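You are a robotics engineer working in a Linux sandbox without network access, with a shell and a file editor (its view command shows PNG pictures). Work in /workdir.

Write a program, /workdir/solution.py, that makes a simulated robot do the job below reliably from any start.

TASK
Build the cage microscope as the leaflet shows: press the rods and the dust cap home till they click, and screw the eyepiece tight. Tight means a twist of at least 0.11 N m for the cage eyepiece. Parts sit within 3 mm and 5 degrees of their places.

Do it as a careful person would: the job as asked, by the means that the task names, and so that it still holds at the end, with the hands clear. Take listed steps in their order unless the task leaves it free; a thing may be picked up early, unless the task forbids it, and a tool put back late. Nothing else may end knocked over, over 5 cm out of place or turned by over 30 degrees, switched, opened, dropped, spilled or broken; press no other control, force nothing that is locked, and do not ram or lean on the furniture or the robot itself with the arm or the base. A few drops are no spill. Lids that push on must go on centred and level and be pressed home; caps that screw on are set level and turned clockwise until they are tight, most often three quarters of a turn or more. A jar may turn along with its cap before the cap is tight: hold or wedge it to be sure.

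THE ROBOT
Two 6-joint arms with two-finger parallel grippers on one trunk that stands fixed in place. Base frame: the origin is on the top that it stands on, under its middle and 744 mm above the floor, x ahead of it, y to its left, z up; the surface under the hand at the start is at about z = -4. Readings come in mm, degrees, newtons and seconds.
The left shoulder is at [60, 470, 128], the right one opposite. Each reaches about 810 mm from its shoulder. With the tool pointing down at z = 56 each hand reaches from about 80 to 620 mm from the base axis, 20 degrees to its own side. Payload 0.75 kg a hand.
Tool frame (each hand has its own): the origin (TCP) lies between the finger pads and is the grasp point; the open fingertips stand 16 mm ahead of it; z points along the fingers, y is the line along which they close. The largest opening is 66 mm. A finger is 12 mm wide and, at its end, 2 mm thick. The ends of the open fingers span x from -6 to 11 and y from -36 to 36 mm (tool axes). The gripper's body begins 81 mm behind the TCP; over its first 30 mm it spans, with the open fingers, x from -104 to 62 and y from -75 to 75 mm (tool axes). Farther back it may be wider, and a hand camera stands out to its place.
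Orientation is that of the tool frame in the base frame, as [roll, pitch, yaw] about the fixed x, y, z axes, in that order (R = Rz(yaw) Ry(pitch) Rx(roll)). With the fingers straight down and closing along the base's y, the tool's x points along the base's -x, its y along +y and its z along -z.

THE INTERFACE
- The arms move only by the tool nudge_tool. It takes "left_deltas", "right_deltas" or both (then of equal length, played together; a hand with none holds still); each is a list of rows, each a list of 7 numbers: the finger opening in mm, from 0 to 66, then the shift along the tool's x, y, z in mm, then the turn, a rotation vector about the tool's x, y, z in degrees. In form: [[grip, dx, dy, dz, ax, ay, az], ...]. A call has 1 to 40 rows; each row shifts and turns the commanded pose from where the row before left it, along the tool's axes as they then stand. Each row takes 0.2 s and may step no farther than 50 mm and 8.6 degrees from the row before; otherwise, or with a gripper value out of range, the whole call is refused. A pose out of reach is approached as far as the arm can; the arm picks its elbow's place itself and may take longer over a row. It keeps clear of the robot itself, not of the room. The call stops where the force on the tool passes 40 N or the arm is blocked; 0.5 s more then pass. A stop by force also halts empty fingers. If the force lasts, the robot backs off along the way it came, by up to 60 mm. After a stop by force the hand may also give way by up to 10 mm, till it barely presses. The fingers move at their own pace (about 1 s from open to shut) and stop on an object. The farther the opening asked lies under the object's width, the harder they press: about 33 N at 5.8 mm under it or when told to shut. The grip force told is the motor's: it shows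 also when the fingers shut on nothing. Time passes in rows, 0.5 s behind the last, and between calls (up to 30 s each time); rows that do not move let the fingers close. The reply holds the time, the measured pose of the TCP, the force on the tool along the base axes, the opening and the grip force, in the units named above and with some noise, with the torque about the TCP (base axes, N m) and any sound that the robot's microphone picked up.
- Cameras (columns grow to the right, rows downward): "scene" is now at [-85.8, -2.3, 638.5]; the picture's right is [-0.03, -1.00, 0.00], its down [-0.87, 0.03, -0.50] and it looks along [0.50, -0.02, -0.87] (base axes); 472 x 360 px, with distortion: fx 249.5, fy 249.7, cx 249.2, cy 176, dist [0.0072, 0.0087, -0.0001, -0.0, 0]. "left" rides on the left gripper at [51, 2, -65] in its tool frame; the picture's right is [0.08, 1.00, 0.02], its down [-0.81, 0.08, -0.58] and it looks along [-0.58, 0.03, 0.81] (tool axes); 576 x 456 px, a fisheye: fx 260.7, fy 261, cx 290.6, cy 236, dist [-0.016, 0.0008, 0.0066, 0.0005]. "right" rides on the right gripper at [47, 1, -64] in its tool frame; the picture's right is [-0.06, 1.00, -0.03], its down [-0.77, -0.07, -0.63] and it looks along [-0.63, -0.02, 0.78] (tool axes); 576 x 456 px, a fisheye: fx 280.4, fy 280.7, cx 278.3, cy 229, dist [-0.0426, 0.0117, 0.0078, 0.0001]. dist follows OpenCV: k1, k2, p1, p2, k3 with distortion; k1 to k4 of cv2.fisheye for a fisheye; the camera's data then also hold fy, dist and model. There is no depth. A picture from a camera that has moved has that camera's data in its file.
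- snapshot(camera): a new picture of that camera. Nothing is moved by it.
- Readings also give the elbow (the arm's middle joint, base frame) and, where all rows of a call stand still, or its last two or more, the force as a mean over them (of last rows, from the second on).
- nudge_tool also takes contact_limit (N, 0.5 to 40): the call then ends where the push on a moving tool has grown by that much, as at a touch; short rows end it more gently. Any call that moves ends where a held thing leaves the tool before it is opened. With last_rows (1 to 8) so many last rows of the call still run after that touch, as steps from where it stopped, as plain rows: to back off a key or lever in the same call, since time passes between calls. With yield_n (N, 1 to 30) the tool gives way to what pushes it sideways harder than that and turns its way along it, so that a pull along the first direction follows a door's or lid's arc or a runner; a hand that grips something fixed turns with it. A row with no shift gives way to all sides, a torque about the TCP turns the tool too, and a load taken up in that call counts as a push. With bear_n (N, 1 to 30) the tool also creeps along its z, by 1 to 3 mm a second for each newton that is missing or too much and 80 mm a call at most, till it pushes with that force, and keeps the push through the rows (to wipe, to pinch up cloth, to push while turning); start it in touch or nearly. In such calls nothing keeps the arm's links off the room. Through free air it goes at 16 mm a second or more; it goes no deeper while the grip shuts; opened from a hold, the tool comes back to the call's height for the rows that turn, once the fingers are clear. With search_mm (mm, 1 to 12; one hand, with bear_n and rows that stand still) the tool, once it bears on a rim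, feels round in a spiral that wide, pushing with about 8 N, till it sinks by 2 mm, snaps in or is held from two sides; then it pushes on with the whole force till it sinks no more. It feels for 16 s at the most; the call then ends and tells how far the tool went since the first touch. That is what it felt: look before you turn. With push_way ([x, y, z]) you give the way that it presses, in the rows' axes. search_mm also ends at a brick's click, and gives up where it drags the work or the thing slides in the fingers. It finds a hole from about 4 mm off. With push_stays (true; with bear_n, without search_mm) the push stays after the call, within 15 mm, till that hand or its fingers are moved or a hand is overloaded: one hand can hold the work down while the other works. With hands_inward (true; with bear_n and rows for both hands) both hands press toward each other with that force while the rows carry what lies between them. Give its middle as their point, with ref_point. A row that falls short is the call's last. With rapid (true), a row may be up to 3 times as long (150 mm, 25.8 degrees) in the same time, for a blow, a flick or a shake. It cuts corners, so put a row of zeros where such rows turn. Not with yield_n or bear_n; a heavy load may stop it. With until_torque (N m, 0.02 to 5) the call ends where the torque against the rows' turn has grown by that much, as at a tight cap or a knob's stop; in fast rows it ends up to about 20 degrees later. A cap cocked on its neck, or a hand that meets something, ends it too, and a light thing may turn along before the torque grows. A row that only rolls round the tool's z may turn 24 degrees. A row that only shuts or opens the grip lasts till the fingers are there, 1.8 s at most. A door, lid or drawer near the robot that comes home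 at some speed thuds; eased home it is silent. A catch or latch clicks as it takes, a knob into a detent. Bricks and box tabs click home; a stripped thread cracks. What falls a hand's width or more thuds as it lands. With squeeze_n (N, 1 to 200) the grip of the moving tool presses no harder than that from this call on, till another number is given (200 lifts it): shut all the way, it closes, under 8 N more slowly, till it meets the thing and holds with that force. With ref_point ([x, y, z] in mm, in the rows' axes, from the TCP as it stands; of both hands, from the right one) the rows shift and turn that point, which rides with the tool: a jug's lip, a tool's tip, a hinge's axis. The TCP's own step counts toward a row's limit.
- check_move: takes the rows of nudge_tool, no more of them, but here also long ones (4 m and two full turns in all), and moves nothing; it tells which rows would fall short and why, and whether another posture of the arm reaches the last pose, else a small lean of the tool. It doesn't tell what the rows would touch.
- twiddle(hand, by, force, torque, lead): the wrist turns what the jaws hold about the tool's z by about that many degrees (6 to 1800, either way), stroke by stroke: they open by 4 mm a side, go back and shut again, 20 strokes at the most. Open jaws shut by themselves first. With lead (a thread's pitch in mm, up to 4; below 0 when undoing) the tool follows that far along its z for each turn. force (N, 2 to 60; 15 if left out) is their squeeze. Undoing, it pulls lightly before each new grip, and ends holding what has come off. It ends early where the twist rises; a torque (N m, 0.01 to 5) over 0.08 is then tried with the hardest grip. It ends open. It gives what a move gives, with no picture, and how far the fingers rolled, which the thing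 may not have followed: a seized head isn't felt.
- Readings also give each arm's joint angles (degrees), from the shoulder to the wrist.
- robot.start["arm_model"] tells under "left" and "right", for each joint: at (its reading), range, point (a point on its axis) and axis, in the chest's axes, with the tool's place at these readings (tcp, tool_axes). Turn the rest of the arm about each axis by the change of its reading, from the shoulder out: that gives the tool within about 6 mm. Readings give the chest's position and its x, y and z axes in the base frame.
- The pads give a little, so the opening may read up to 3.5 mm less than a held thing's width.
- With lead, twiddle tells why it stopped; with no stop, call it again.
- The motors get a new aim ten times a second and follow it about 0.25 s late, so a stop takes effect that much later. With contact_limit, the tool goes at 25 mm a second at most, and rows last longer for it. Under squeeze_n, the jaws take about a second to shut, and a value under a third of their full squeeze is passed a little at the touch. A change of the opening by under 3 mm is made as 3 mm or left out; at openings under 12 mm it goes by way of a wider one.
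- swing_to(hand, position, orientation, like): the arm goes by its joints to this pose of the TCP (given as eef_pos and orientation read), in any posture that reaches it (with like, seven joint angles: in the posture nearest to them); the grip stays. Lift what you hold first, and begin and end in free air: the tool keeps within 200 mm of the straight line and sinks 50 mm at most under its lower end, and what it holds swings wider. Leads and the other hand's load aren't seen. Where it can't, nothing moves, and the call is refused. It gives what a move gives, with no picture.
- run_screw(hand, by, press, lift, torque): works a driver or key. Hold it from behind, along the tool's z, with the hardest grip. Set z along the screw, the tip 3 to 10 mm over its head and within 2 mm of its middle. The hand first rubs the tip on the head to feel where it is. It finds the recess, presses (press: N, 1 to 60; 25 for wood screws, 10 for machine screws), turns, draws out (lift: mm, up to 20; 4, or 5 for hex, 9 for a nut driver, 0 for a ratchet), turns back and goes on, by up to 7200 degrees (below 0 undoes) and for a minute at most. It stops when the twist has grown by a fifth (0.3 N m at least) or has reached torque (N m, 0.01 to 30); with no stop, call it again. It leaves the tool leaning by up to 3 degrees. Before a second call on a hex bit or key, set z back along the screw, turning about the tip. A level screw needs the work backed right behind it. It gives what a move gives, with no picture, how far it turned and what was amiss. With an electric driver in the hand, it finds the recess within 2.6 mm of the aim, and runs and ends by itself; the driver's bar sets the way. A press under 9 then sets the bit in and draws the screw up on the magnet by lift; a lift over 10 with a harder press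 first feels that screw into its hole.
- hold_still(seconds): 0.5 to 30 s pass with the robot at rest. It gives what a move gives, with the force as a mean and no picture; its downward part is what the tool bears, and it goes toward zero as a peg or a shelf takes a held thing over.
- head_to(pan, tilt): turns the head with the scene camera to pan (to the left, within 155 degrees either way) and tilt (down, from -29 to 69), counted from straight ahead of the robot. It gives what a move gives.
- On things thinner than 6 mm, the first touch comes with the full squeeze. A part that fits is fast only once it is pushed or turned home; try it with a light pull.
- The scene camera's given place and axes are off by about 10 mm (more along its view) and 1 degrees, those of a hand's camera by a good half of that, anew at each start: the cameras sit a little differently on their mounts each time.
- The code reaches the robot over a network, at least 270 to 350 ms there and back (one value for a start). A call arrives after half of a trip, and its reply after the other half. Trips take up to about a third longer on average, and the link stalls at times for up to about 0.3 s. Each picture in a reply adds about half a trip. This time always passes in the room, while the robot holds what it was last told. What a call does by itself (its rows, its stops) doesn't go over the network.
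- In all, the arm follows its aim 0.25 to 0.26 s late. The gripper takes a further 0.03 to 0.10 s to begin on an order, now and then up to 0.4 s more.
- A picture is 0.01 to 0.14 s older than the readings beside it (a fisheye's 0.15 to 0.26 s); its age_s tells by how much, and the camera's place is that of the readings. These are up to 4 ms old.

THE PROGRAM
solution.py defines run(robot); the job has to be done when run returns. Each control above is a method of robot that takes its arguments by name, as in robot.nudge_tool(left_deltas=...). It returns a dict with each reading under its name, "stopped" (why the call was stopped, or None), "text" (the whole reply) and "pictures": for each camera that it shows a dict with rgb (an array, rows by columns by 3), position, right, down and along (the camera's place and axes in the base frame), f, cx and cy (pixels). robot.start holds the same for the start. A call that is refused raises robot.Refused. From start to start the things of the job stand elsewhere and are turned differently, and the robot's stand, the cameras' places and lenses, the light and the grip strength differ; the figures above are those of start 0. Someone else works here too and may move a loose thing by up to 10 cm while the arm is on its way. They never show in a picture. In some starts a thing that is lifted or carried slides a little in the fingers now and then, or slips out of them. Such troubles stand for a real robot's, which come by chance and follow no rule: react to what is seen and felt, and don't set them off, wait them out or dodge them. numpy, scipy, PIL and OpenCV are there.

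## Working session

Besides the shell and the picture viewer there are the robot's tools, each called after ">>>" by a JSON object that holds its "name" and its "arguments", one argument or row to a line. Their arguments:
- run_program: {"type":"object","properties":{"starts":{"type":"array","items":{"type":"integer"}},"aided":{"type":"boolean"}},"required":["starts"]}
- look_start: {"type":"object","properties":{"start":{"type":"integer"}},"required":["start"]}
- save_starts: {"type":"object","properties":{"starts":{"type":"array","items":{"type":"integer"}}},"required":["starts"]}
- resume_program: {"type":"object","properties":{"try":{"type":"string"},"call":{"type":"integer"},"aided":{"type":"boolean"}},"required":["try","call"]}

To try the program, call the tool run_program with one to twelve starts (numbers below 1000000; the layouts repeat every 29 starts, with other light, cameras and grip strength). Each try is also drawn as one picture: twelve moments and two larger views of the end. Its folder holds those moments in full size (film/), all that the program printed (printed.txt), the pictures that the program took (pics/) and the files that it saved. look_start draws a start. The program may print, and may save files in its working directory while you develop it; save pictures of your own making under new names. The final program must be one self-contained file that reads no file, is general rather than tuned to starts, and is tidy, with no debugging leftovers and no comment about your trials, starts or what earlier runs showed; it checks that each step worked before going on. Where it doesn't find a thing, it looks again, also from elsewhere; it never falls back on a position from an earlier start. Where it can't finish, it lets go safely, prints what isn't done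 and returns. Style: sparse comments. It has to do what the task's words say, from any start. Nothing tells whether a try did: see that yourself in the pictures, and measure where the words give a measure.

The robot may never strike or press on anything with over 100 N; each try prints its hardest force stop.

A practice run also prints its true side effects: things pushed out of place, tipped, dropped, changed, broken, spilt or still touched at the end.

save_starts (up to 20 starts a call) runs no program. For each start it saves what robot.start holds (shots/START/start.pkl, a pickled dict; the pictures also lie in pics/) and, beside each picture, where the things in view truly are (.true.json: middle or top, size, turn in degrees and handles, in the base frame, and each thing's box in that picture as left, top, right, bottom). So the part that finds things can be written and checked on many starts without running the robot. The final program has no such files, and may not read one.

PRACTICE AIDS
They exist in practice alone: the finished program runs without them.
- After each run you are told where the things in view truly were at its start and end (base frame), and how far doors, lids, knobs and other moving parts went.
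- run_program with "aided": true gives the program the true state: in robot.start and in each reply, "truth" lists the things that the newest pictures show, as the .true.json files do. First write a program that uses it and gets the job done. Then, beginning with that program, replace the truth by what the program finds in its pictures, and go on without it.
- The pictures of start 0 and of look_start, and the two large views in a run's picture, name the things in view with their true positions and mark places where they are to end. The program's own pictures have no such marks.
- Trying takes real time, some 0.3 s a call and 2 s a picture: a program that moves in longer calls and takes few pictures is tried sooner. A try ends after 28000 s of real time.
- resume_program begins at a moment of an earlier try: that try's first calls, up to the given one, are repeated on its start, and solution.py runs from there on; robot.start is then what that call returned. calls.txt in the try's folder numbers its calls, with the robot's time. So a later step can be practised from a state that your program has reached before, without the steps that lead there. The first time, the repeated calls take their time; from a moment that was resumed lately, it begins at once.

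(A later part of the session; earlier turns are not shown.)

```bash
cd /workdir && cat src/e_zsearch.py src/f_plan.py
```

```text
# ---------------------------------------------------------------- search for things in any pose

def strays(pictures, shape, known, room, count):
    """The likeliest middles of things of this size that are neither known parts nor the clutter of the room."""
    cell, size, lowest = 4., max(shape.radius, 8), min(shape.radius, shape.height / 2)
    places = grid(np.arange(-140, 680, cell), np.arange(-660, 660, cell))
    oddness, scores = [cv2.GaussianBlur(p.oddness(shape, known), (0, 0), 1.5) for p in pictures], []
    levels = lowest + np.r_[0:42:6, 45:150:9]
    for z in levels:
        views = [picture.cover(places, z) for picture in pictures]
        odd = sum(sample(image, pixels) * weight for image, (pixels, weight) in zip(oddness, views))
        points = np.insert(places.reshape(-1, 2), 2, z, 1)
        apart = np.min([part.distance(points) for part in known], 0).reshape(odd.shape)
        odd *= (apart > 1) / (.1 + sum(weight for _, weight in views))
        score = cv2.GaussianBlur(odd, (0, 0), .6 * size / cell) - cv2.GaussianBlur(odd, (0, 0), 1.4 * size / cell)
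        score *= np.where(clearance(room, points) > 0, 1, .3).reshape(odd.shape) / (1 + (z / 100) ** 2)
        scores.append(score * (apart > lowest - 3) * (np.minimum(apart, z) < min(shape.span, 30)))
    scores = np.array(scores)
    for _ in range(count):
        level, *i = np.unravel_index(scores.argmax(), scores.shape)
        place = np.append(places[tuple(i)], levels[level])
        scores[np.hypot(norm(places - place[:2], axis=2), (levels[:, None, None] - place[2]) / 1.5) < 30] = 0
        yield place


def attitudes(shape, tilts, step):
    for tilt in tilts:
        for turn in np.linspace(0, 360, int(360 / step * np.sin(np.radians(tilt))) + 1, endpoint=False):
            for spin in np.arange(0, shape.period or 1, step) if tilt != 90 else [0]:
                yield rot(z=turn) @ rot(y=tilt) @ rot(z=spin)


def likely_poses(pictures, name, place, turns):
    """Of these turns of a part, the few that match best, each shifted to where it does."""
    part, results = Part(name, np.eye(4)), []
    steps = np.linspace(-1, 1, 13) * max(12, part.shape.radius / 3)
    ways = grid(steps, steps, np.arange(-9, 10, 3)).reshape(-1, 3)
    for turn in turns:
        part.local = shift(*place) @ turn @ shift(z=-Part.scale * part.shape.height / 2)
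        part.local = shift(z=max(0, 9 - part.points()[:, 2].min())) @ part.local
        hits, counts = map(sum, zip(*(picture.sweep(part, ways) for picture in pictures)))
        results.append((hits.max() - .2 * counts, shift(*ways[hits.argmax()]) @ part.local))
    return [T for _, T in sorted(results, key=lambda result: -result[0])[:8]]


def rod_poses(pictures, place):
    """The straight stretches through about this place that the pictures' edges run along."""
    turns = np.array(list(attitudes(SHAPES['rod'], np.arange(0, 91, 2.5), 2.5)))
    for rise in (-8, -4, 0, 4, 8):
        points, score = place + [0, 0, rise] + turns[:, None, :3, 2] * np.arange(-128, 129, 8)[:, None], 0
        for picture in pictures:
            pixels = picture.project(points)
            along = doubled(np.gradient(pixels, axis=1))
            field = sample(cv2.GaussianBlur(picture.field, (0, 0), 2.5), pixels)
            score = score - (field * along).sum(2) / (norm(along, axis=2) + 1)
        score = ndimage.uniform_filter1d(np.where(points[..., 2] > -2, score, -1), 15, mode='constant')
        i = np.unravel_index(score.argmax(), score.shape)
        rod = Part('rod', shift(*points[i]) @ turns[i[0]] @ shift(z=-64 * Part.scale))
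        for spread in (2, 1):
            hunt(pictures, rod, np.array([motion(shift(*rod.middle()), x * spread) for x in GUESSES]))
            hunt(pictures, rod, np.array([motion(rod.local, [0, 0, z, 0, 0, 0]) for z in range(-25, 26)]))
        yield rod.local


def settled(part):
    """The nearest pose of rest on the table."""
    tilt, T = 90 * round(part.tilt() / 90), part.pose()
    turn = heading(T[:3, 2]) if tilt == 90 else heading(T[:3, 1]) - 90
    return Part(part.name, shift(*part.middle()[:2]) @ rot(z=turn) @ part.shape.resting(tilt))


def doubt(pictures, part, known):
    """What speaks against a find: a wrong colour, a place in mid-air or one that another part takes up."""
    points = part.points()
    gaps = {other: other.distance(points).min() for other in known}
    depths = [other.distance(part.middle())[0] if other.holder or other.name in STEADY else gap
              for other, gap in gaps.items()]
    hues = np.vstack([picture.tint[picture.silhouette(part)][:, 1:] for picture in pictures])
    low, high = np.transpose(part.shape.colour[1:])
    coloured = ((hues > low - .03) & (hues < high + .03)).all(1).sum() > .1 * len(hues)
    resting = points[:, 2].min() > -4 and min(points[:, 2].min(), *gaps.values()) < 4
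    return .2 * (min(depths) < -4) if coloured and resting else 1


def refine(pictures, name, poses, known):
    """The best fit from any of these poses; one that rests on the table is preferred."""
    options = []
    for T in poses:
        free = Part(name, T)
        fits = [(fit(pictures, free, [3, 3, 3, 6, 6, 6], known, (4, 3, 2, 1.5)), .31, free)]
        resting = settled(free)
        if name in STEADY or abs(resting.middle() - free.middle())[2] < 5:
            fits.append((fit(pictures, resting, [3, 3, 0, 0, 0, 6], known), .25, resting))
        for score, chance, part in fits[name in STEADY:]:
            _, shown = tally(pictures, part, known)
            score -= doubt(pictures, part, known) if score > chance else 0
            options.append((max(score - chance, 0) * shown, score, part))
    return max(options, key=lambda option: option[:2])[1:]


def tumbled(pictures, name, place, known):
    """How well and in which pose a part fits at about this place: on its own, or else leaning on something."""
    shape = SHAPES[name]
    if name == 'rod':
        return refine(pictures, name, rod_poses(pictures, place), known)
    most = 0 if name in STEADY else 90 if name in REVERSIBLE else 180
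    turns = attitudes(shape, range(0, most + 1, 90 if shape.period else 30), 240 / shape.span)
    score, part = refine(pictures, name, likely_poses(pictures, name, place, turns), known)
    if score < .6 and most and shape.period and min(other.distance(place)[0] for other in known) < shape.span:
        leaning = likely_poses(pictures, name, place, attitudes(shape, np.arange(10, most, 13), 13))
        score, part = refine(pictures, name, [part.local, *leaning], known)
    return score, part
# ---------------------------------------------------------------- planning

# How high over a part's bottom the fingers end, how far short of its axis, and the tool's leans by preference.
LEANS = 0, 15, 30, 42, -15, -30, -42
GRIPS = {
    'lamp': (16, 0, LEANS),
    'rod': (112, 0, (0, 12, 24, 36)),
    'plate': (3, 0, LEANS),
    'target cell': (8, 0, (48, 54, 42)),
    'short tube': (7, 1.5, (54, 58, 50)),
    'objective': (8, 0, (48, 54, 42)),
    'long tube': (21, 1.5, (54, 0, 58, 50)),
    'head plate': (3, 0, LEANS),
    'eyepiece': (14, 0, LEANS),
    'dust cap': (4, 0, LEANS),
}
Plan = namedtuple('Plan', 'cost arm grasp opening start goal', defaults=[None] * 5)
NO_PLAN = Plan(np.inf)


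def upright_grasps(name, leans=None):
    """Poses of the tool in the frame of a part that stays upright."""
    height, short, usual = GRIPS[name]
    tools = [tool_at([-short, 0, 0], 0, lean) for lean in leans or usual]
    return [shift(z=height * Part.scale - apply(T, gripper(OPEN))[:, 2].min()) @ T for T in tools]


def turning_grasps(shape, lean):
    """Poses of the tool at about this angle to a part's axis, from which the part can be tipped."""
    _, bottom, top = max(shape.solids, key=lambda solid: np.min(solid[0]))
    grasps = []
    for more, side in itertools.product((0, 8, -8, 16), (1, -1)):
        T = tool_at([0, 0, Part.scale * (bottom + top) / 2], 0, side * (lean + more))
        x, _, z = apply(T, gripper(OPEN)[:4]).T
        beyond = max((side * x).max() + .8 - Part.scale * shape.width / 2, 0)
        within = max(1 - z.min(), 0) + min(Part.scale * shape.height - 1 - z.max(), 0)
        grasps.append(shift(-side * beyond, 0, within) @ T)
    return grasps


def carrying_grasps(part):
    """Ways to take a part that lies awkwardly: from any slant, and near an end or by both ends."""
    grasps = [grasp for lean in (90, 60, 120) for grasp in turning_grasps(part.shape, lean)]
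    if part.name == 'rod':
        return grasps + [shift(z=along) @ grasp for along in (35, -35) for grasp in grasps[:2]]
    middle = shift(z=Part.scale * part.shape.height / 2)
    return grasps + [middle @ rot(x=side) @ tool_at([-8, 0, 0], 0, 90) for side in (90, -90)]


def pokes(height):
    """Poses of the tool with the fingers' ends at this height on a part's axis."""
    return [tool_at([0, 0, height * Part.scale], 0, lean) @ shift(z=PAD[2] - TIP) for lean in (0, 10, 20)]


def feasible(plan, part):
    if plan.cost == np.inf:
        raise Trouble(f'the {part.name} cannot be reached')
    return plan


def girth(part, grasp):
    return Part.scale * (part.shape.height if abs(grasp[2, 1]) > .7 else part.shape.width)


def jaws(part, spare, grasp=None):
    return min(OPEN, round(girth(part, part.grasp if grasp is None else grasp) + spare))


def holds(arm, part):
    return abs(arm.opening + 1.2 - girth(part, part.grasp)) < 3


class Bench:
    """The arms, what is known of the things on the table, and moves that keep clear of them."""

    def __init__(self, robot):
        self.robot, self.arms = robot, [Arm(robot, 'left'), Arm(robot, 'right')]
        self.arms[0].other, self.arms[1].other = self.arms[::-1]
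        self.parts, self.built, self.tried, self.room = [], [], [], EMPTY
        self.base = self.stand = None

    def gaps(self, points, ignored=()):
        """The least distances of the points from the known parts, from the table and from anything else."""
        low, high = points.min(0), points.max(0)
        near = [part for part in self.parts if part not in ignored and part.holder not in self.arms and
                norm(part.middle() - np.clip(part.middle(), low, high)) < part.shape.span + 60]
        return np.array([part.distance(points).min() for part in near] + [low[2]]), clearance(self.room, points).min()

    def arm_gaps(self, arm, q, load, ignored=()):
        """The same for a hand, along with the room around the forearm and before the arm's own pedestal."""
        points = apply(arm.pose(q), load)
        known, unknown = self.gaps(points, ignored)
        forearm = self.gaps(arm.forearm(q))[0].min() - FOREARM_RADIUS
        pedestal = norm(np.maximum(points - arm.shoulder, [-np.inf, -np.inf, 0]), axis=1).min() - PEDESTAL_RADIUS
        return np.append(known, 2 * min(forearm, pedestal)), unknown

    def risk(self, arm, T, opening, ignored=()):
        if not arm.reaches(T, 2) or not arm.reaches(shift(z=30) @ T):
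            return np.inf
        q = arm.solve(T)
        known, unknown = self.arm_gaps(arm, q, gripper(opening), ignored)
        strain = np.exp(-np.minimum(q - LOW, HIGH - q) / [5, 5, 12, 5, 10, 5]).sum() + (abs(q[3]) / 150) ** 2
        return np.inf if known.min() < .3 else 4 * np.exp(-known / 5).sum() + 8 * np.exp(-unknown / 10) + 2 * strain

    def best_turn(self, arm, part, T, grasp, opening, rise=0):
        """Of the part's equivalent poses at T, the one that suits this grasp best."""
        poses = [T] if part.shape.period else [T @ rot(z=heading(T[2]))]
        if part.name in REVERSIBLE and T[2, 2] < .7:
            poses.append(poses[0] @ part.shape.reversed())
        poses = [U @ rot(z=turn) for U in poses for turn in range(0, 360, part.shape.period or 15)]
        options = [(self.risk(arm, U @ grasp, opening, [part]) + 3 * self.repeats(U @ grasp), U)
                   for U in poses if abs(U[2, 1]) < .6 and arm.reaches(shift(z=rise) @ U @ grasp)]
        return min(options, key=lambda option: option[0], default=(np.inf, T))

    def repeats(self, T):
        """How often a grip in about this pose has been tried before."""
        return sum(norm((U - T)[:3, 3]) < 12 and norm((U - T)[:3, :3]) < .6 for U in self.tried)

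    def plans(self, part, start, goal, grasps, rise=0):
        held, start = part.holder in self.arms and start is None, part.pose() if start is None else start
        for arm in [part.holder] if held else self.arms:
            for rank, grasp in enumerate([part.grasp] if held else grasps):
                for spare in (16, 6):
                    opening = jaws(part, spare, grasp)
                    taking, first = (0, start) if held else self.best_turn(arm, part, start, grasp, opening)
                    if taking < np.inf:
                        setting, last = (0, first) if goal is None else self.best_turn(
                            arm, part, goal, grasp, jaws(part, 3, grasp), rise)
                        yield Plan(taking + setting + .3 * rank + (16 - spare) / 2, arm, grasp, opening, first, last)
                        break

    def plan(self, part, goal, grasps, rise=0, start=None):
        """The best arm and grasp to bring a part to the goal or, without one, just to get at it."""
        return min(self.plans(part, start, goal, grasps, rise), key=lambda plan: plan.cost, default=NO_PLAN)

    def open_places(self, part):
        """Places on the table with room around them, the roomiest and most central first."""
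        places = grid(np.arange(120, 520, 10.), np.arange(-400, 400, 10.), [8.]).reshape(-1, 3)
        room = np.min([clearance(self.room, places), *(p.distance(places) for p in self.parts if p is not part)], 0)
        worth = np.where(room > part.shape.span + 10, np.minimum(room, 70) - .15 * abs(places[:, 1]), -np.inf)
        while worth.max() > -np.inf:
            place = places[worth.argmax()]
            worth[norm(places - place, axis=1) < 45] = -np.inf
            yield shift(*place[:2])

    def load(self, arm):
        """Points on the gripper and on what it holds."""
        held = [apply(inv(arm.pose()), part.points()) for part in self.parts if part.holder is arm]
        return np.vstack([gripper(round(max(arm.opening, arm.grip))), *held])

    def travel(self, arm, T):
        """Rises, crosses and sinks to a pose, by the lowest way that keeps well clear of everything."""
        load, ways = self.load(arm), []

        def raised(U, floor):
            U = shift(z=max(0, floor - apply(U, load)[:, 2].min())) @ U
            wrist = apply(U, [0, 0, -HAND]) - arm.mount()[:3, 3]
            beyond = 1 - np.sqrt(max((UPPER + FORE - 2) ** 2 - wrist[2] ** 2, 0)) / norm(wrist[:2])
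            return shift(*-max(beyond, 0) * wrist[:2]) @ U

        routes = [(floor, floor, 0) for floor in (0, 60, 90, 120, 170, 200, 240)] + [(200, 200, 1), (250, 250, 1)]
        for early, late, detour in routes + [(65, 170, 0), (65, 200, 0)] * (arm.grip == 0):
            first, last = raised(arm.pose(), early), raised(T, late)
            middle = [raised(tool_at([300, 220 * arm.sign, 0], -45 * arm.sign, 10), late)] * detour
            if early < late:
                share = 130 / max(norm((last - first)[:2, 3]), 130)
                beside = shift(z=-300) @ arm.pose(share * arm.solve(first) + (1 - share) * arm.solve(last))
                middle = [raised(beside, early), raised(beside, late)]
            stops = [np.clip(arm.solve(U), LOW, HIGH) for U in (first, *middle, last)]
            across = [q for a, b in zip(stops, stops[1:])
                      for q in np.linspace(a, b, int((abs(b - a) / [3, 3, 4, 8, 8, 8]).max()) + 2)[1:]]
            legs = [arm.line(first, 20), across, arm.line(T, 20, last)]
            gaps = [self.arm_gaps(arm, q, load) for leg in legs for q in leg]
            risk = sum(np.exp(-known.min() / 7) + .3 * np.exp(-unknown / 10) for known, unknown in gaps)
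            ways.append((risk + (.0001 if arm.grip else .001) * (early + late) + .05 * detour, legs))
        for leg in min(ways, key=lambda way: way[0])[1]:
            if abs(leg[-1] - arm.q).max() > .3:
                arm.follow(leg)
        arm.swing(arm.q)

    def park(self, arm):
        T = tool_at([330, 470 * arm.sign, 260], 0, 0)
        if norm((T - arm.pose())[:3, 3]) > 40:
            self.travel(arm, T)

    def go(self, arm, T):
        self.park(arm.other)
        self.travel(arm, T)

    def views(self, point, lean, distance, count):
        """Pictures of a point, each from another side."""
        options, others = [], [part for part in self.parts if 2 < part.distance(point)[0] < 150]
        stances = [(lean, distance), (lean + 20, distance), (lean, distance + 60), (lean + 25, .6 * distance)]
        for arm, turn, (rank, (lean, distance)) in itertools.product(self.arms, range(0, 360, 20), enumerate(stances)):
            T = tool_at(point, turn, lean) @ shift(z=-distance)
            risk = self.risk(arm, T, OPEN) + .5 * rank + 20 * (arm.grip == 0)
            if risk < np.inf and self.gaps(apply(T, self.load(arm)))[0].min() > 6:
                hidden = any(part.hides((T @ arm.eye())[:3, 3], point)[0] for part in others)
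                options.append((risk + 1.5 * hidden, arm, turn, T))
        if not options:
            raise Trouble('a place is out of sight')
        for _ in range(count):
            _, arm, turn, T = min(options, key=lambda o: o[0] + .01 * abs(o[1].solve(o[3]) - o[1].q).max())
            options = [(o[0] + 8 * max(0, 1 - abs(wrap(o[2] - turn)) / 100), *o[1:]) for o in options]
            self.go(arm, T)
            yield arm.snapshot()
```

```bash
cd /workdir && cat src/g_job.py
```

```text
# ---------------------------------------------------------------- the job

# Where the right hand surveys the table from: pads' x, y, z, turn and lean. The left one mirrors it.
VIEWS = [(330, -470, 260, 0, 0), (430, -300, 250, 20, 10), (420, -100, 240, 60, 25), (290, -130, 260, 0, 0),
         (330, -150, 230, -80, 22), (170, -210, 250, 160, 0), (200, -200, 230, -10, 35), (250, -380, 230, 90, 35),
         (420, -330, 240, 140, 35)]

# The leaflet's order: each part, its seat over the base's bottom, and the height at which it begins to engage.
Step = namedtuple('Step', 'name seat entry')
STEPS = [Step('lamp', (0, 0, 10), 24), *[Step('rod', (x, y, 10), 24) for x, y in 20 * CORNERS],
         Step('plate', (0, 0, 40), 138), Step('target cell', (0, 0, 46), 52), Step('short tube', (0, 0, 52), 64),
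         Step('plate', (0, 0, 72), 138), Step('objective', (0, 0, 78), 84), Step('long tube', (0, 0, 84), 96),
         Step('head plate', (0, 0, 116), 138), Step('eyepiece', (0, 0, 130.5), 133), Step('dust cap', (0, 0, 157), 167)]
CAGED = 'target cell', 'short tube', 'objective', 'long tube'
NESTED = *CAGED, 'eyepiece', 'dust cap'
CLICKING = 'rod', 'dust cap'
THREAD = 3.5  # mm that the eyepiece sinks as it is screwed in
TIGHT = .11  # N m
TRIES = 6


class Scout(Bench):
    """Finds the things and keeps track of them."""

    def survey(self, aside=0):
        pictures = []
        for arm in self.arms:
            for x, y, z, turn, lean in VIEWS:
                self.go(arm, tool_at([x + aside, -y * arm.sign, z - aside / 2], (aside - turn) * arm.sign, lean))
                pictures.append(arm.snapshot())
        return pictures

    def take_stock(self):
        for arm in self.arms:
            arm.swing(arm.solve(tool_at([330, 470 * arm.sign, 260], 0, 0)))
        names, pictures = ['base', 'rod stand'] + [step.name for step in STEPS if step.name != 'rod'], self.survey()
        self.parts = calibrate(self.arms, pictures, [name for name in names if name != 'eyepiece'])
        self.room = free_room(pictures, self.parts)
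        for name in names:
            if len(self.named(name)) < names.count(name):
                self.parts.append(self.seek(name, pictures, self.parts, EMPTY))
        self.room = free_room(pictures, self.parts)
        self.base, self.stand = self.named('base')[0], self.named('rod stand')[0]
        for y in (-67.5, -22.5, 22.5, 67.5):
            rod = Part('rod', shift(0, y * Part.scale, 5 * Part.scale), self.stand)
            fit_rod(best_views(pictures, rod.middle(), 8), rod, self.parts)
            self.parts.append(rod)

    def named(self, name):
        return [part for part in self.parts if part.name == name]

    def seek(self, name, pictures, known, room, hints=()):
        """Takes a closer look at the likeliest places; where that fails, looks over the whole table anew."""
        def margin(score, part):
            return score - {'rod': .56, 'eyepiece': .4}.get(name, .5) - .18 * (clearance(room, part.middle()[None])[0] < 0)

        for aside in (25, -25, None):
            pictures, guesses = [picture.without(known) for picture in pictures], []
            for place in itertools.chain(strays(pictures, SHAPES[name], known, room, 12), hints):
                score, guess = tumbled(best_views(pictures, place, 4), name, place, known)
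                guesses.append((margin(score, guess), guess))
                if margin(score, guess) > .1:
                    break
            for _, guess in sorted((g for g in guesses if g[0] > -.25), key=lambda g: -g[0])[:3]:
                with contextlib.suppress(Trouble):
                    closer = [picture.without(known) for picture in self.views(guess.middle(), 15, 90, 3)]
                    poses = [guess.local, tumbled(closer, name, guess.middle(), known)[1].local]
                    score, part = refine(closer, name, poses, known)
                    if margin(score, part) > 0:
                        return part
            if aside:
                pictures = self.survey(aside)
        raise Lost(f'the {name} is not to be found')

    def locate(self, part, hints=()):
        """Checks that a part is where it was last known to be, and looks around for it if not."""
        (x, y, z), old = part.middle(), part.pose()
        known = [other for other in self.parts if part not in (other, other.holder) and other.holder not in self.arms]
        views = self.views([x, y, min(z, 60)], 15, 190, 5)
        pictures = list(itertools.islice(views, 2))
        if part.name == 'rod' and part.holder and fit_rod(pictures, part, self.parts) > .4:
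            return
        if track(pictures, part, [2, 2, .5, 0, 0, 2], self.parts) < (.5 if part.name in STEADY else .65):
            T = self.seek(part.name, [*pictures, *views], known, self.room, [part.middle(), *hints]).local
            if part.name in STEADY:
                turn = heading((inv(old) @ T)[:, 0])
                T = T @ rot(z=wrap(turn, part.shape.period) - turn)
            part.holder, part.local = None, T
        part.ground()

    def confirm(self, part, picture):
        if part.holder is self.stand:
            score = 1.3 * track([picture], part, [.5, .5, .5, .7, .7, 0], self.parts, shift(*part.at(11)))
        else:
            score = track_widely([picture], part, [[d, d, .4, 0, 0, 2] for d in (1.5, 5)], self.parts)
        if score < .42:
            raise Trouble(f'the {part.name} is not where it was')

    def in_hand(self, part, picture):
        if not holds(part.holder, part):
            raise Trouble(f'the {part.name} has slipped')
        pads = picture.arm.pose() @ shift(*PAD)
        x, _, z = part.pose()[:3, 2] @ pads[:3, :3]
        pads = pads @ rot(y=heading([z, x]))
        if part.name != 'rod':
            slides = [(.8, .8), (.8, 6)] + [(6, 2)] * part.tipped
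            track_widely([picture], part, [[out, .5, down, 1, 1, 1] for out, down in slides], self.parts, pads)
            return
        for _ in range(2):
            track_widely([picture], part, [[0, .4, slide, .4, 0, 0] for slide in (.6, 6)], self.parts, pads)
            find_foot(picture, part, pads)


class Job(Scout):
    """The steps of the build."""

    def seat(self, step):
        return self.base.pose() @ shift(*Part.scale * np.array(step.seat))

    def rise(self, step):
        top = max(part.at(part.shape.height)[2] for part in members(self.base, self.parts))
        return (step.entry * Part.scale + 25 if step.name == 'rod' else top + 15) - self.seat(step)[2, 3]

    def take(self, part, plan):
        arm = plan.arm
        if part.holder is arm:
            return
        part.place(plan.start)
        self.tried.append(plan.start @ plan.grasp)
        self.go(arm, shift(z=25) @ part.pose() @ plan.grasp @ shift(z=-35))
        self.confirm(part, arm.snapshot())
        T = part.pose() @ plan.grasp
        arm.grip = plan.opening
        arm.hover(T, PAD, 1.2)
        self.confirm(part, arm.snapshot())
        if norm((part.pose() @ plan.grasp - arm.pose())[:3, 3]) > 4.5:
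            raise Trouble(f'the fingers are not at the {part.name}')
        if part.middle()[2] < 4:
            arm.glide(np.array([0, 0, -2.]))
        arm.set_grip(0)
        part.grasp, part.tipped = plan.grasp, bool(part.tilt() > 30)
        part.holder, part.local = arm, inv(arm.pose()) @ part.pose()
        part.local[1, 3] -= apply(part.local @ plan.grasp, PAD)[1]
        if not holds(arm, part):
            raise Trouble(f'the fingers missed the {part.name}')
        arm.move(shift(z=35) @ T, 6)

    def let_go(self, part, holder=None, rise=40):
        arm = part.holder
        arm.swing(arm.q)
        T = part.pose()
        arm.set_grip(jaws(part, 3))
        part.holder = holder
        part.place(T)
        arm.move(shift(z=rise) @ arm.pose(), 5)
        arm.grip = OPEN

    def set_down(self, part, T):
        self.go(part.holder, shift(z=20) @ T)
        part.holder.move(shift(z=-1.5) @ T, 3)
        self.let_go(part)

    def lay_aside(self, part):
        arm = part.holder
        poses = [place @ rot(z=turn) @ shift(*-part.middle()) @ arm.pose()
                 for place in itertools.islice(self.open_places(part), 12) for turn in range(0, 360, 30)]
        poses = [shift(z=-apply(T, self.load(arm))[:, 2].min()) @ T for T in poses]
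        self.set_down(part, min(poses, key=lambda T: self.risk(arm, shift(z=15) @ T, OPEN)))

    def choose(self, step):
        loose = [part for part in self.named(step.name) if part not in self.built]
        return min(loose, key=lambda part: self.onward(step, part).cost)

    def onward(self, step, part, start=None):
        """The plan to build a part in straight from a pose."""
        grasps, rod = upright_grasps(part.name), part.name == 'rod'
        if abs((part.pose() if start is None else start)[2, 2]) < .9:
            if part.name in CAGED and part.holder not in self.arms:
                return NO_PLAN
            grasps = turning_grasps(part.shape, 45)[::2 if rod else 1] + grasps
        return self.plan(part, self.seat(step), grasps, self.rise(step) + 70 * (rod and part.holder not in self.arms), start)

    def fetch(self, step, part):
        """Takes a part so that it can be built in; where that is awkward, by way of another place."""
        for _ in range(4):
            plan = self.onward(step, part)
            detour = self.staging(step, part) if plan.cost > 12 else NO_PLAN
            if detour.cost + 3 >= plan.cost:
                break
            self.take(part, detour)
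            self.set_down(part, detour.goal @ inv(part.local))
            self.locate(part)
        self.take(part, feasible(self.onward(step, part), part))

    def staging(self, step, part):
        """A move to an open place that brings the part nearer to a pose from which it can be built in."""
        tilt = min(part.tilt(), 180 - part.tilt()) if part.name in REVERSIBLE else part.tilt()
        places, options = list(itertools.islice(self.open_places(part), 12)), []
        for after in [90] if part.name == 'rod' else [after for after in (0, 90, 180) if -125 < after - tilt < 60]:
            grasps = turning_grasps(part.shape, (tilt + after) / 2) if tilt > 10 else upright_grasps(part.name, LEANS)
            if after == 90 and abs(tilt - 90) < 30:
                grasps = carrying_grasps(part)
            grasps = [grasp for grasp in grasps if self.plan(part, None, [grasp]) is not NO_PLAN][:8]
            for place, turn in itertools.product(places, range(0, 360, 60) if after == 90 else (0, 45)):
                T = place @ rot(z=turn) @ part.shape.resting(after)
                first = self.plan(part, T, grasps) if len(options) < 6 else NO_PLAN
                if first.cost < np.inf:
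                    then = self.onward(step, part, T).cost
                    if after and part.name != 'rod':
                        tipped = place @ rot(z=turn) @ part.shape.resting(after - 90)
                        then = min(then, 6 + self.plan(part, tipped, turning_grasps(part.shape, after - 45), 0, T).cost)
                    options += [first._replace(cost=first.cost / 2 + then)] * bool(then < np.inf)
            if options:
                break
        return min(options, key=lambda plan: plan.cost, default=NO_PLAN)

    def insert(self, step, part):
        plan = feasible(self.onward(step, part), part)
        arm, base, seat = plan.arm, self.base.pose(), inv(self.base.pose()) @ plan.goal
        entry = (step.entry - step.seat[2]) * Part.scale
        if step.name in NESTED:
            seat[:2, 3] = self.built[-1].local[:2, 3]

        def tool(height):
            return shift(z=height) @ self.base.pose() @ seat @ inv(part.local)

        def height():
            return (part.pose() - self.base.pose() @ seat)[2, 3]

        def outlook(height):
            """Where to wait and look. A rod's foot only shows well before a plain corner of the base."""
            T = tool(height)
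            if step.name != 'rod':
                return T
            eye, foot = (T @ arm.eye())[:3, 3], (T @ part.local)[:3, 3]
            corner = apply(self.base.frame(), [*39 * np.sign(step.seat[:2]), step.entry])
            return shift(*corner - foot + (eye - foot) * (foot - corner)[2] / (eye - foot)[2]) @ T

        def feel():
            """The tool's pose with the rod's foot on the base, which tells how far the rod has slid."""
            T = outlook(entry + 25)
            for depth in range(12, 45, 4):
                arm.move(shift(z=-depth) @ T, 3)
                felt = arm.pose()
                if (felt - T)[2, 3] + depth > 5:
                    break
            arm.move(T, 4)
            return felt

        def look(felt=None):
            picture, self.base.local = arm.snapshot(), base
            if track([picture], self.base, [1.2, 1.2, .7, .2, .2, .7], self.parts, shift(*self.base.at(step.entry))) < .4:
                raise Trouble('the base is not where it was')
            if felt is not None:
                part.local = part.local @ shift(z=self.base.at(step.entry)[2] + .5 - (felt @ part.local)[2, 3])
            self.in_hand(part, picture)

        self.go(arm, outlook(self.rise(step)))
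        for attempt in range(10):
            look(feel() if step.name == 'rod' and attempt in (2, 5, 8) else None)
            if height() > entry + 35:
                arm.move(tool(height() - 5), 3)
                arm.move(tool(entry + 18), 5)
                look()
            T = shift(*.5 * attempt ** .5 * rot(z=137 * attempt)[:2, 0]) @ tool(entry + 2.5)
            foot = part.local[:3, 3]
            arm.hover(T, foot, .55)
            arm.sink(foot, apply(T, foot) - [0, 0, 7], .25)
            if entry - 3.5 < height() < entry - 1:
                arm.glide(np.array([0, 0, -2.5]))
            if height() < max(entry - 3, 1.6 + .05 * attempt):
                arm.heard = ''
                arm.move(tool(-1.5), 3)
                if height() < 5:
                    break
            arm.move(tool(entry + 18), 4)
            if step.name == 'rod':
                arm.move(outlook(entry + 25))
        else:
            raise Trouble(f'the {part.name} does not go in')
        for _ in range(8):
            if step.name in CLICKING and 'snap' not in arm.heard and height() > -2:
                arm.bear(5)
        part.fast = 'snap' in arm.heard
        if not holds(arm, part):
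            raise Trouble(f'the {part.name} has slipped')
        self.let_go(part, self.base, max(40, self.rise(step) - 10))
        part.local = part.seat = seat

    def get_at(self, part, grasps, opening, rise=0):
        plan = feasible(self.plan(part, None, grasps), part)
        arm, T = plan.arm, plan.start @ plan.grasp
        self.go(arm, shift(z=30) @ T)
        arm.set_grip(opening)
        arm.hover(shift(z=rise) @ T, PAD, .7)
        return arm, T

    def draw_base_near(self):
        """Pulls the base by its bore, if a hand could not be held upright over the eyepiece."""
        def distance(by):
            return min(norm((self.base.middle() + by - arm.mount()[:3, 3])[:2]) for arm in self.arms)

        def cost(by):
            known, unknown = self.gaps(self.base.points() + by, [self.base])
            return max(distance(by), 520) + 30 * np.exp(-min(*known[:-1], unknown) / 4) + .1 * norm(by)

        home = self.base.middle()
        for _ in range(2):
            if distance(0) > 541:
                ways = grid(*[np.arange(-45, 46, 3.)] * 2, [0]).reshape(-1, 3)
                by = min(ways[norm(self.base.middle() + ways - home, axis=1) < 45], key=cost)
                arm, T = self.get_at(self.base, pokes(17), 0)
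                for way in (by + 8 * by / (norm(by) + 1), by, by + [0, 0, 40]):
                    arm.move(shift(*way) @ T, 3)
                arm.grip = OPEN
                self.locate(self.base)

    def press(self, part):
        """Pushes on a part's top with the shut fingers till it clicks."""
        arm, T = self.get_at(part, pokes(part.shape.height), 0, 5)
        arm.heard = ''
        arm.sink(PAD, apply(T, PAD) - [0, 0, 3], .25)
        for _ in range(14):
            if 'snap' not in arm.heard and arm.force[2] < 32 and (arm.pose() - T)[2, 3] > -5:
                arm.bear(5)
        part.fast = 'snap' in arm.heard or arm.force[2] >= 32
        arm.move(shift(z=30) @ T, 5)
        arm.grip = OPEN

    def screw(self, part):
        """Turns the eyepiece clockwise, stroke by stroke, and in small steps once the twist rises."""
        grasp = shift(x=-PAD[0]) @ upright_grasps(part.name)[0]
        arm, T = self.get_at(part, [grasp], jaws(part, 8))
        arm.swing(arm.q)
        arm.roll(-160 - arm.q[5])
        idle = np.median([arm.twist() for _ in range(5)])
        for _ in range(9):
            arm.roll(-150 - arm.q[5])
            arm.set_grip(0)
            if not holds(arm, part):
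                raise Trouble(f'the fingers missed the {part.name}')
            if arm.roll(280, until_torque=.1):
                arm.swing(arm.q)
                twists = [0, 0]
                while len(twists) < 14 and not part.fast:
                    twists.append(arm.twist() - idle)
                    part.fast = min(twists[-2:]) > 1.6 * TIGHT
            arm.set_grip(jaws(part, 8))
            if part.fast:
                part.seat = shift(z=-THREAD * Part.scale) @ part.seat
                break
        arm.move(shift(z=30) @ arm.pose(), 5)
        arm.grip = OPEN

    def home(self, part):
        return apply(self.base.pose() @ part.seat, [0, 0, Part.scale * part.shape.height / 2])

    def seated(self, part):
        upright = part.tilt() < 4.5 or part.name in REVERSIBLE and part.tilt() > 175.5
        return upright and norm(part.middle() - self.home(part)) < 2.5

    def inspect(self, part):
        """Checks from the side that the part sits on its seat."""
        pictures, others = [], [other for other in self.parts if other is not part]
        self.base.local = shift(*self.base.local[:2, 3]) @ rot(z=heading(self.base.local[:, 0]))
        for picture in self.views(part.middle(), 35, 110, 3):
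            pictures.append(picture)
            track(pictures, self.base, [1.5, 1.5, .3, 0, 0, 1], others)
            part.local = part.seat
            if track(pictures, part, [.7, .7, 2, 1, 1, 1], self.parts) > .35 and self.seated(part):
                return
        part.local = part.seat
        if not (part.fast and part.name in CLICKING):
            raise Trouble(f'the {part.name} does not sit right')

    def withdraw(self):
        """Lifts the hands out of the work, opened unless they hold a part properly."""
        for arm in self.arms:
            for part in self.parts:
                if part.holder is arm and not holds(arm, part):
                    part.holder, part.local = None, shift(z=10 - part.middle()[2]) @ part.pose()
            if arm.grip < OPEN:
                empty = all(part.holder is not arm for part in self.parts)
                if empty:
                    arm.set_grip(max(arm.grip, arm.opening + 5))
                arm.move(shift(z=50) @ arm.pose(), 5)
                arm.grip = OPEN if empty else 0

    def recover(self, step, part, thoroughly):
        """Gets the hands clear and finds out how things now stand."""
        self.withdraw()
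        if part.holder in self.arms and part.name != 'rod':
            self.lay_aside(part)
        self.locate(self.base)
        if step.name == 'rod':
            self.locate(self.stand)
        if part.holder not in self.arms:
            self.locate(part, [self.home(part)])
            if self.seated(part):
                part.holder, part.local = self.base, part.seat
            elif part.holder is self.base:
                part.holder, part.local = None, part.pose()
        for other in self.parts:
            if not other.holder and other not in (part, self.base, self.stand):
                if thoroughly or other.distance(part.points()).min() < 15:
                    self.locate(other)

    def build_in(self, step, part):
        if part.holder is not self.base:
            self.fetch(step, part)
            self.insert(step, part)
        if step.name == 'eyepiece' and not part.fast:
            self.screw(part)
        if step.name in CLICKING and not part.fast:
            self.press(part)
        if step.name in ('eyepiece', *CLICKING) and not part.fast:
            raise Trouble(f'the {part.name} is not fast')
        self.inspect(part)
        self.built.append(part)

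    def carry_out(self, step):
        part, self.tried = self.choose(step), []
        part.seat = shift(*Part.scale * np.array(step.seat))
        for attempt in range(TRIES):
            try:
                if attempt:
                    self.recover(step, part, attempt == 3)
                return self.build_in(step, part)
            except Trouble as trouble:
                if attempt == TRIES - 1 or isinstance(trouble, Lost):
                    raise

    def clear_hands(self):
        self.withdraw()
        for part in self.parts:
            if part.holder in self.arms:
                self.lay_aside(part)
        for arm in self.arms:
            self.park(arm)


def run(robot):
    job = Job(robot)
    try:
        job.take_stock()
        job.draw_base_near()
        for step in STEPS:
            job.carry_out(step)
        print('The microscope is built.')
    except Exception as trouble:
        print(f'Stopped: {trouble}. Not built in:', ', '.join(step.name for step in STEPS[len(job.built):]))
    try:
        job.clear_hands()
    except Trouble as trouble:
        print(f'The hands are not clear: {trouble}.')
```

```bash
cd /workdir && cat exp/dev.py exp/e8.py exp/e9.py exp/e10.py tools/build.py tools/sub.py
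```

```text
import pickle, time, traceback, os, sys, base64, zlib
np.set_printoptions(suppress=True,precision=2,linewidth=200)
LONG={'base':'cage base','lamp':'lamp puck','plate':'cage plate','target cell':'target cell','short tube':'short spacer tube','objective':'objective cell','long tube':'long spacer tube','head plate':'head plate','eyepiece':'cage eyepiece','dust cap':'dust cap','rod stand':'rod stand','rod':'cage rod'}
class Log:
    def __init__(s, robot):
        global LOG; LOG=s
        s.r=robot; s.start=robot.start; s.Refused=robot.Refused; s.n=0; s.last=robot.start; s.t0=time.time()
        s.f=open('log.pkl','wb'); s.txt=open('dev.txt','w'); s.dump('start',{},robot.start)
    def dump(s,name,kw,rep):
        rep=dict(rep)
        rep['pictures']={c:{**p,'rgb':cv2.imencode('.png',p['rgb'])[1]} for c,p in rep.get('pictures',{}).items()}
        pickle.dump((s.n,name,kw,rep),s.f); s.f.flush()
    def note(s,tag,**kw): pickle.dump((s.n,'note:'+tag,kw,{}),s.f); s.f.flush()
    def __getattr__(s,name):
        def call(**kw):
            rep=getattr(s.r,name)(**kw); s.n+=1; s.last=rep; s.dump(name,kw,rep)
            odd={k:v for k,v in rep.items() if v and not k.startswith(('left','right','chest','head','time','text','pictures','truth','stops so'))} if 0 else {k:v for k,v in rep.items() if not k.startswith(('left','right','chest','head','time','text','pictures','truth','stops so','taken')) and v is not None}
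            if odd: say('   !',name,odd)
            return rep
        return call
def say(*a): print(f'[{LOG.n}]',*[round(float(v),2) if isinstance(v,(float,np.floating)) else v for v in a],file=LOG.txt,flush=True)
def state(job):
    idx=lambda h: None if h is None else h.side if h in job.arms else job.parts.index(h)
    return dict(built=[job.parts.index(p) for p in job.built],scale=Part.scale,parts=[(p.name,p.local.copy(),idx(p.holder)) for p in job.parts],arms=[{k:copy.deepcopy(v) for k,v in vars(a).items() if k not in('robot','other','reply')} for a in job.arms])
def restore(job,st,robot):
    Part.scale=st['scale']; job.robot=robot; job.arms=[Arm.__new__(Arm),Arm.__new__(Arm)]
    for a,o,d in zip(job.arms,job.arms[::-1],st['arms']): vars(a).update(copy.deepcopy(d),robot=robot,other=o)
    job.parts=[Part(n,T.copy()) for n,T,_ in st['parts']]
    for p,(_,_,h) in zip(job.parts,st['parts']): p.holder=None if h is None else job.arms[h=='right'] if isinstance(h,str) else job.parts[h]
    job.built=[job.parts[i] for i in st.get('built',[])]
    for a in job.arms: a.heard=''
    job.tried=[]
    if job.named('base'): job.base=job.named('base')[0]; job.stand=job.named('rod stand')[0]
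    if 'room' in st: job.room=st['room'].astype(np.float32)
def mark(job,tag):
    LOG.note('mark',what=tag,state={**state(job),'room':np.clip(job.room,-4,120).astype(np.int8)}); say('==== mark',tag,'real',round(time.time()-LOG.t0),'cpu',round(time.process_time()))
def true_of(part):
    c=[t for t in LOG.last.get('truth',[]) if t['name']==LONG[part.name]]
    if not c: return None
    t=min(c,key=lambda t:norm(t['centre']-part.middle())); return t['centre'],t['yaw'],t['tilt']
def wrapm(cls,name):
    def deco(f):
        old=getattr(cls,name) if isinstance(cls,type) else globals()[name]
        new=lambda *a,**k: f(old,*a,**k)
        setattr(cls,name,new) if isinstance(cls,type) else globals().__setitem__(name,new)
    return deco
JOB=None
@wrapm(Arm,'snapshot')
def _(old,arm):
    LOG.note('snap',what=sys._getframe(2).f_code.co_name,state=state(JOB)); p=old(arm); p.n=LOG.n; return p
@wrapm(None,'track')
def _(old,pictures,part,*a,**k):
    T=part.pose(); r=old(pictures,part,*a,**k)
    if JOB.base and part in JOB.parts:
        LOG.note('fit',pic=pictures[-1].n,part=JOB.parts.index(part),state=state(JOB))
        say('fit',part.name,'held' if part.holder in JOB.arms else '',r,(part.pose()-T)[:3,3],turn_of(part.pose()@inv(T)))
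    return r
def held(arm):
    return [(p.name,(inv(JOB.base.pose())@p.pose())[:3,3]/Part.scale,true_of(p)) for p in JOB.parts if p.holder is arm]
@wrapm(Arm,'hover')
def _(old,arm,T,point,*a,**k):
    n=LOG.n; r=old(arm,T,point,*a,**k); say('hover',apply(arm.pose(),point)-apply(T,point),turn_of(arm.pose()@inv(T)),LOG.n-n); return r
for m in ('sink','move','glide','bear'):
    @wrapm(Arm,m)
    def _(old,arm,*a,m=m,**k):
        r=old(arm,*a,**k)
        if sys._getframe(2).f_code.co_name in('insert','engage','press','screw','lower'): say(' ',m,*sum(held(arm),()),arm.force)
        return r
@wrapm(Job,'take')
def _(old,job,part,plan):
    say('take',part.name,plan.arm.side,'cost',plan.cost,'lean',round(np.degrees(np.arctan2(plan.grasp[0,2],-plan.grasp[2,2]))),plan.arm.solve(plan.start@plan.grasp).round(),plan.arm.solve(plan.goal@plan.grasp).round(),'to',plan.goal[:3,3].round())
    r=old(job,part,plan); say('opening',plan.arm.opening,'width',part.shape.width*Part.scale); return r
def dev_job(robot):
    global JOB
    robot=Log(robot)
    if 'RESUME' in globals():
        n,st=pickle.loads(zlib.decompress(base64.b64decode(RESUME))); JOB=Job.__new__(Job); restore(JOB,st,robot); robot.n=n
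    else: JOB=Job(robot)
    return JOB
def tr(name='cage eyepiece'):
    return [(t['centre'],t['yaw']) for t in LOG.last.get('truth',[]) if t['name'] in(name,'cage base')]
@wrapm(Arm,'roll')
def _(old,arm,a,**k):
    try: return old(arm,a,**k)
    finally: say('  roll',round(a),arm.q[5],(inv(JOB.base.pose())@arm.pose())[:3,3],arm.reply[arm.side+'_wrist_torque'],arm.force,tr())
def _init(s,*a): Exception.__init__(s,*a); say('TROUBLE',str(a[0])[:100],'<',' '.join(f.name for f in traceback.extract_stack()[-9:-1] if f.name not in('<lambda>','_')))
Trouble.__init__=_init
@wrapm(Job,'carry_out')
def _(old,job,step):
    i=STEPS.index(step)
    if i<len(job.built): return
    mark(job,i); old(job,step); part=job.built[-1]; say('done',part.name,part.local[:3,3]/Part.scale,part.fast,true_of(part),true_of(job.base))
@wrapm(Job,'take_stock')
def _(old,job):
    if 'FROM' not in globals(): old(job); mark(job,'stock')
@wrapm(None,'tumbled')
def _(old,pictures,name,place,*a):
    r=old(pictures,name,place,*a); say('  tumbled',name,[p.n for p in pictures],r[0],r[1].middle().round(),round(r[1].tilt()),'cpu',round(time.process_time())); return r
@wrapm(None,'fit_rod')
def _(old,pictures,rod,*a):
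    r=old(pictures,rod,*a); say('fit_rod',[p.n for p in pictures],r,rod.middle().round(),rod.tilt()); return r
@wrapm(Job,'__init__')
def _(old,job,robot):
    global JOB
    JOB=job
    if 'RESUME' in globals():
        n,st=pickle.loads(zlib.decompress(base64.b64decode(RESUME))); restore(job,st,robot); robot.n=n
    else: old(job,robot)
for m in ('take_stock','draw_base_near','carry_out'):
    @wrapm(Job,m)
    def _(old,*a):
        try: return old(*a)
        except Trouble: raise
        except Exception: say('CRASH',traceback.format_exc()); raise
@wrapm(None,'run')
def _(old,robot):
    try: old(Log(robot)); say('END',len(JOB.built),'real',round(time.time()-LOG.t0),'cpu',round(time.process_time()))
    except Exception: say('CRASH',traceback.format_exc())

# practice only: the fingers let go on the way, to exercise the recovery
DROP={}
@wrapm(Job,'carry_out')
def _(old,job,step):
    if 'rng' not in DROP:
        r=DROP['rng']=np.random.default_rng(int(abs(job.arms[0].bracket[:3,3]).sum()*1000)+SALT)
        DROP['steps']=PICK(r); say('DROPS',DROP['steps'])
    DROP['armed']=STEPS.index(step) in DROP['steps']; DROP['leg']=DROP['rng'].choice([0,1,1,1,2]); old(job,step)
@wrapm(Arm,'follow')
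def _(old,arm,way,*a,**k):
    if DROP.get('armed') and sys._getframe(2).f_code.co_name=='travel' and held(arm):
        DROP['leg']-=1
        if DROP['leg']<0:
            DROP['armed']=False; old(arm,way[:max(1,int(len(way)*DROP['rng'].random()))],0); say('DROPPING',held(arm))
            arm.set_grip(arm.opening+5); arm.set_grip(0); raise Trouble('let go on purpose')
    return old(arm,way,*a,**k)
SALT=1
def PICK(r): return [int(r.integers(1,5))]*(r.random()<.5)+r.choice([0,5,6,7,8,9,10,11,12,13],3,replace=False).tolist()
SALT=2
def PICK(r): return [1,2,4]
del STEPS[5:]
ALL=['lamp','plate','target cell','short tube','plate','objective','long tube','head plate','eyepiece','dust cap']
@wrapm(Job,'take_stock')
def _(old,job):
    keep=STEPS[:]; STEPS[:]=[Step(n,0,0) for n in ALL]; old(job); STEPS[:]=keep
import sys,glob,pickle,zlib,base64
def text(extra=()):
    return ''.join(open(f).read().rstrip('\n')+'\n\n\n' for f in sorted(glob.glob('/workdir/src/*.py'))+['/workdir/exp/%s.py'%e for e in extra]).rstrip('\n')+'\n'
if __name__=='__main__':
    t=text([a for a in sys.argv[1:] if '@' not in a])
    for a in sys.argv[1:]:
        if '@' in a:
            from lg import load
            run,tag=a.split('@'); n,st=[(n,kw['state']) for n,name,kw,r in load(run) if name=='note:mark' and str(kw['what'])==tag][0]
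            t+='RESUME=%r\nFROM=%r\n'%(base64.b64encode(zlib.compress(pickle.dumps((n,st)))),tag); print('resume at call',n)
    open('/workdir/solution.py','w').write(t)
def sub(f,a,b):
    f='/workdir/'+f; t=open(f).read(); assert t.count(a)==1,(f,a,t.count(a)); open(f,'w').write(t.replace(a,b))
def cut(f,a,b,new):
    f='/workdir/'+f; t=open(f).read(); i=t.index(a); j=t.index(b,i+1) if b else len(t); open(f,'w').write(t[:i]+new+t[j:])
```

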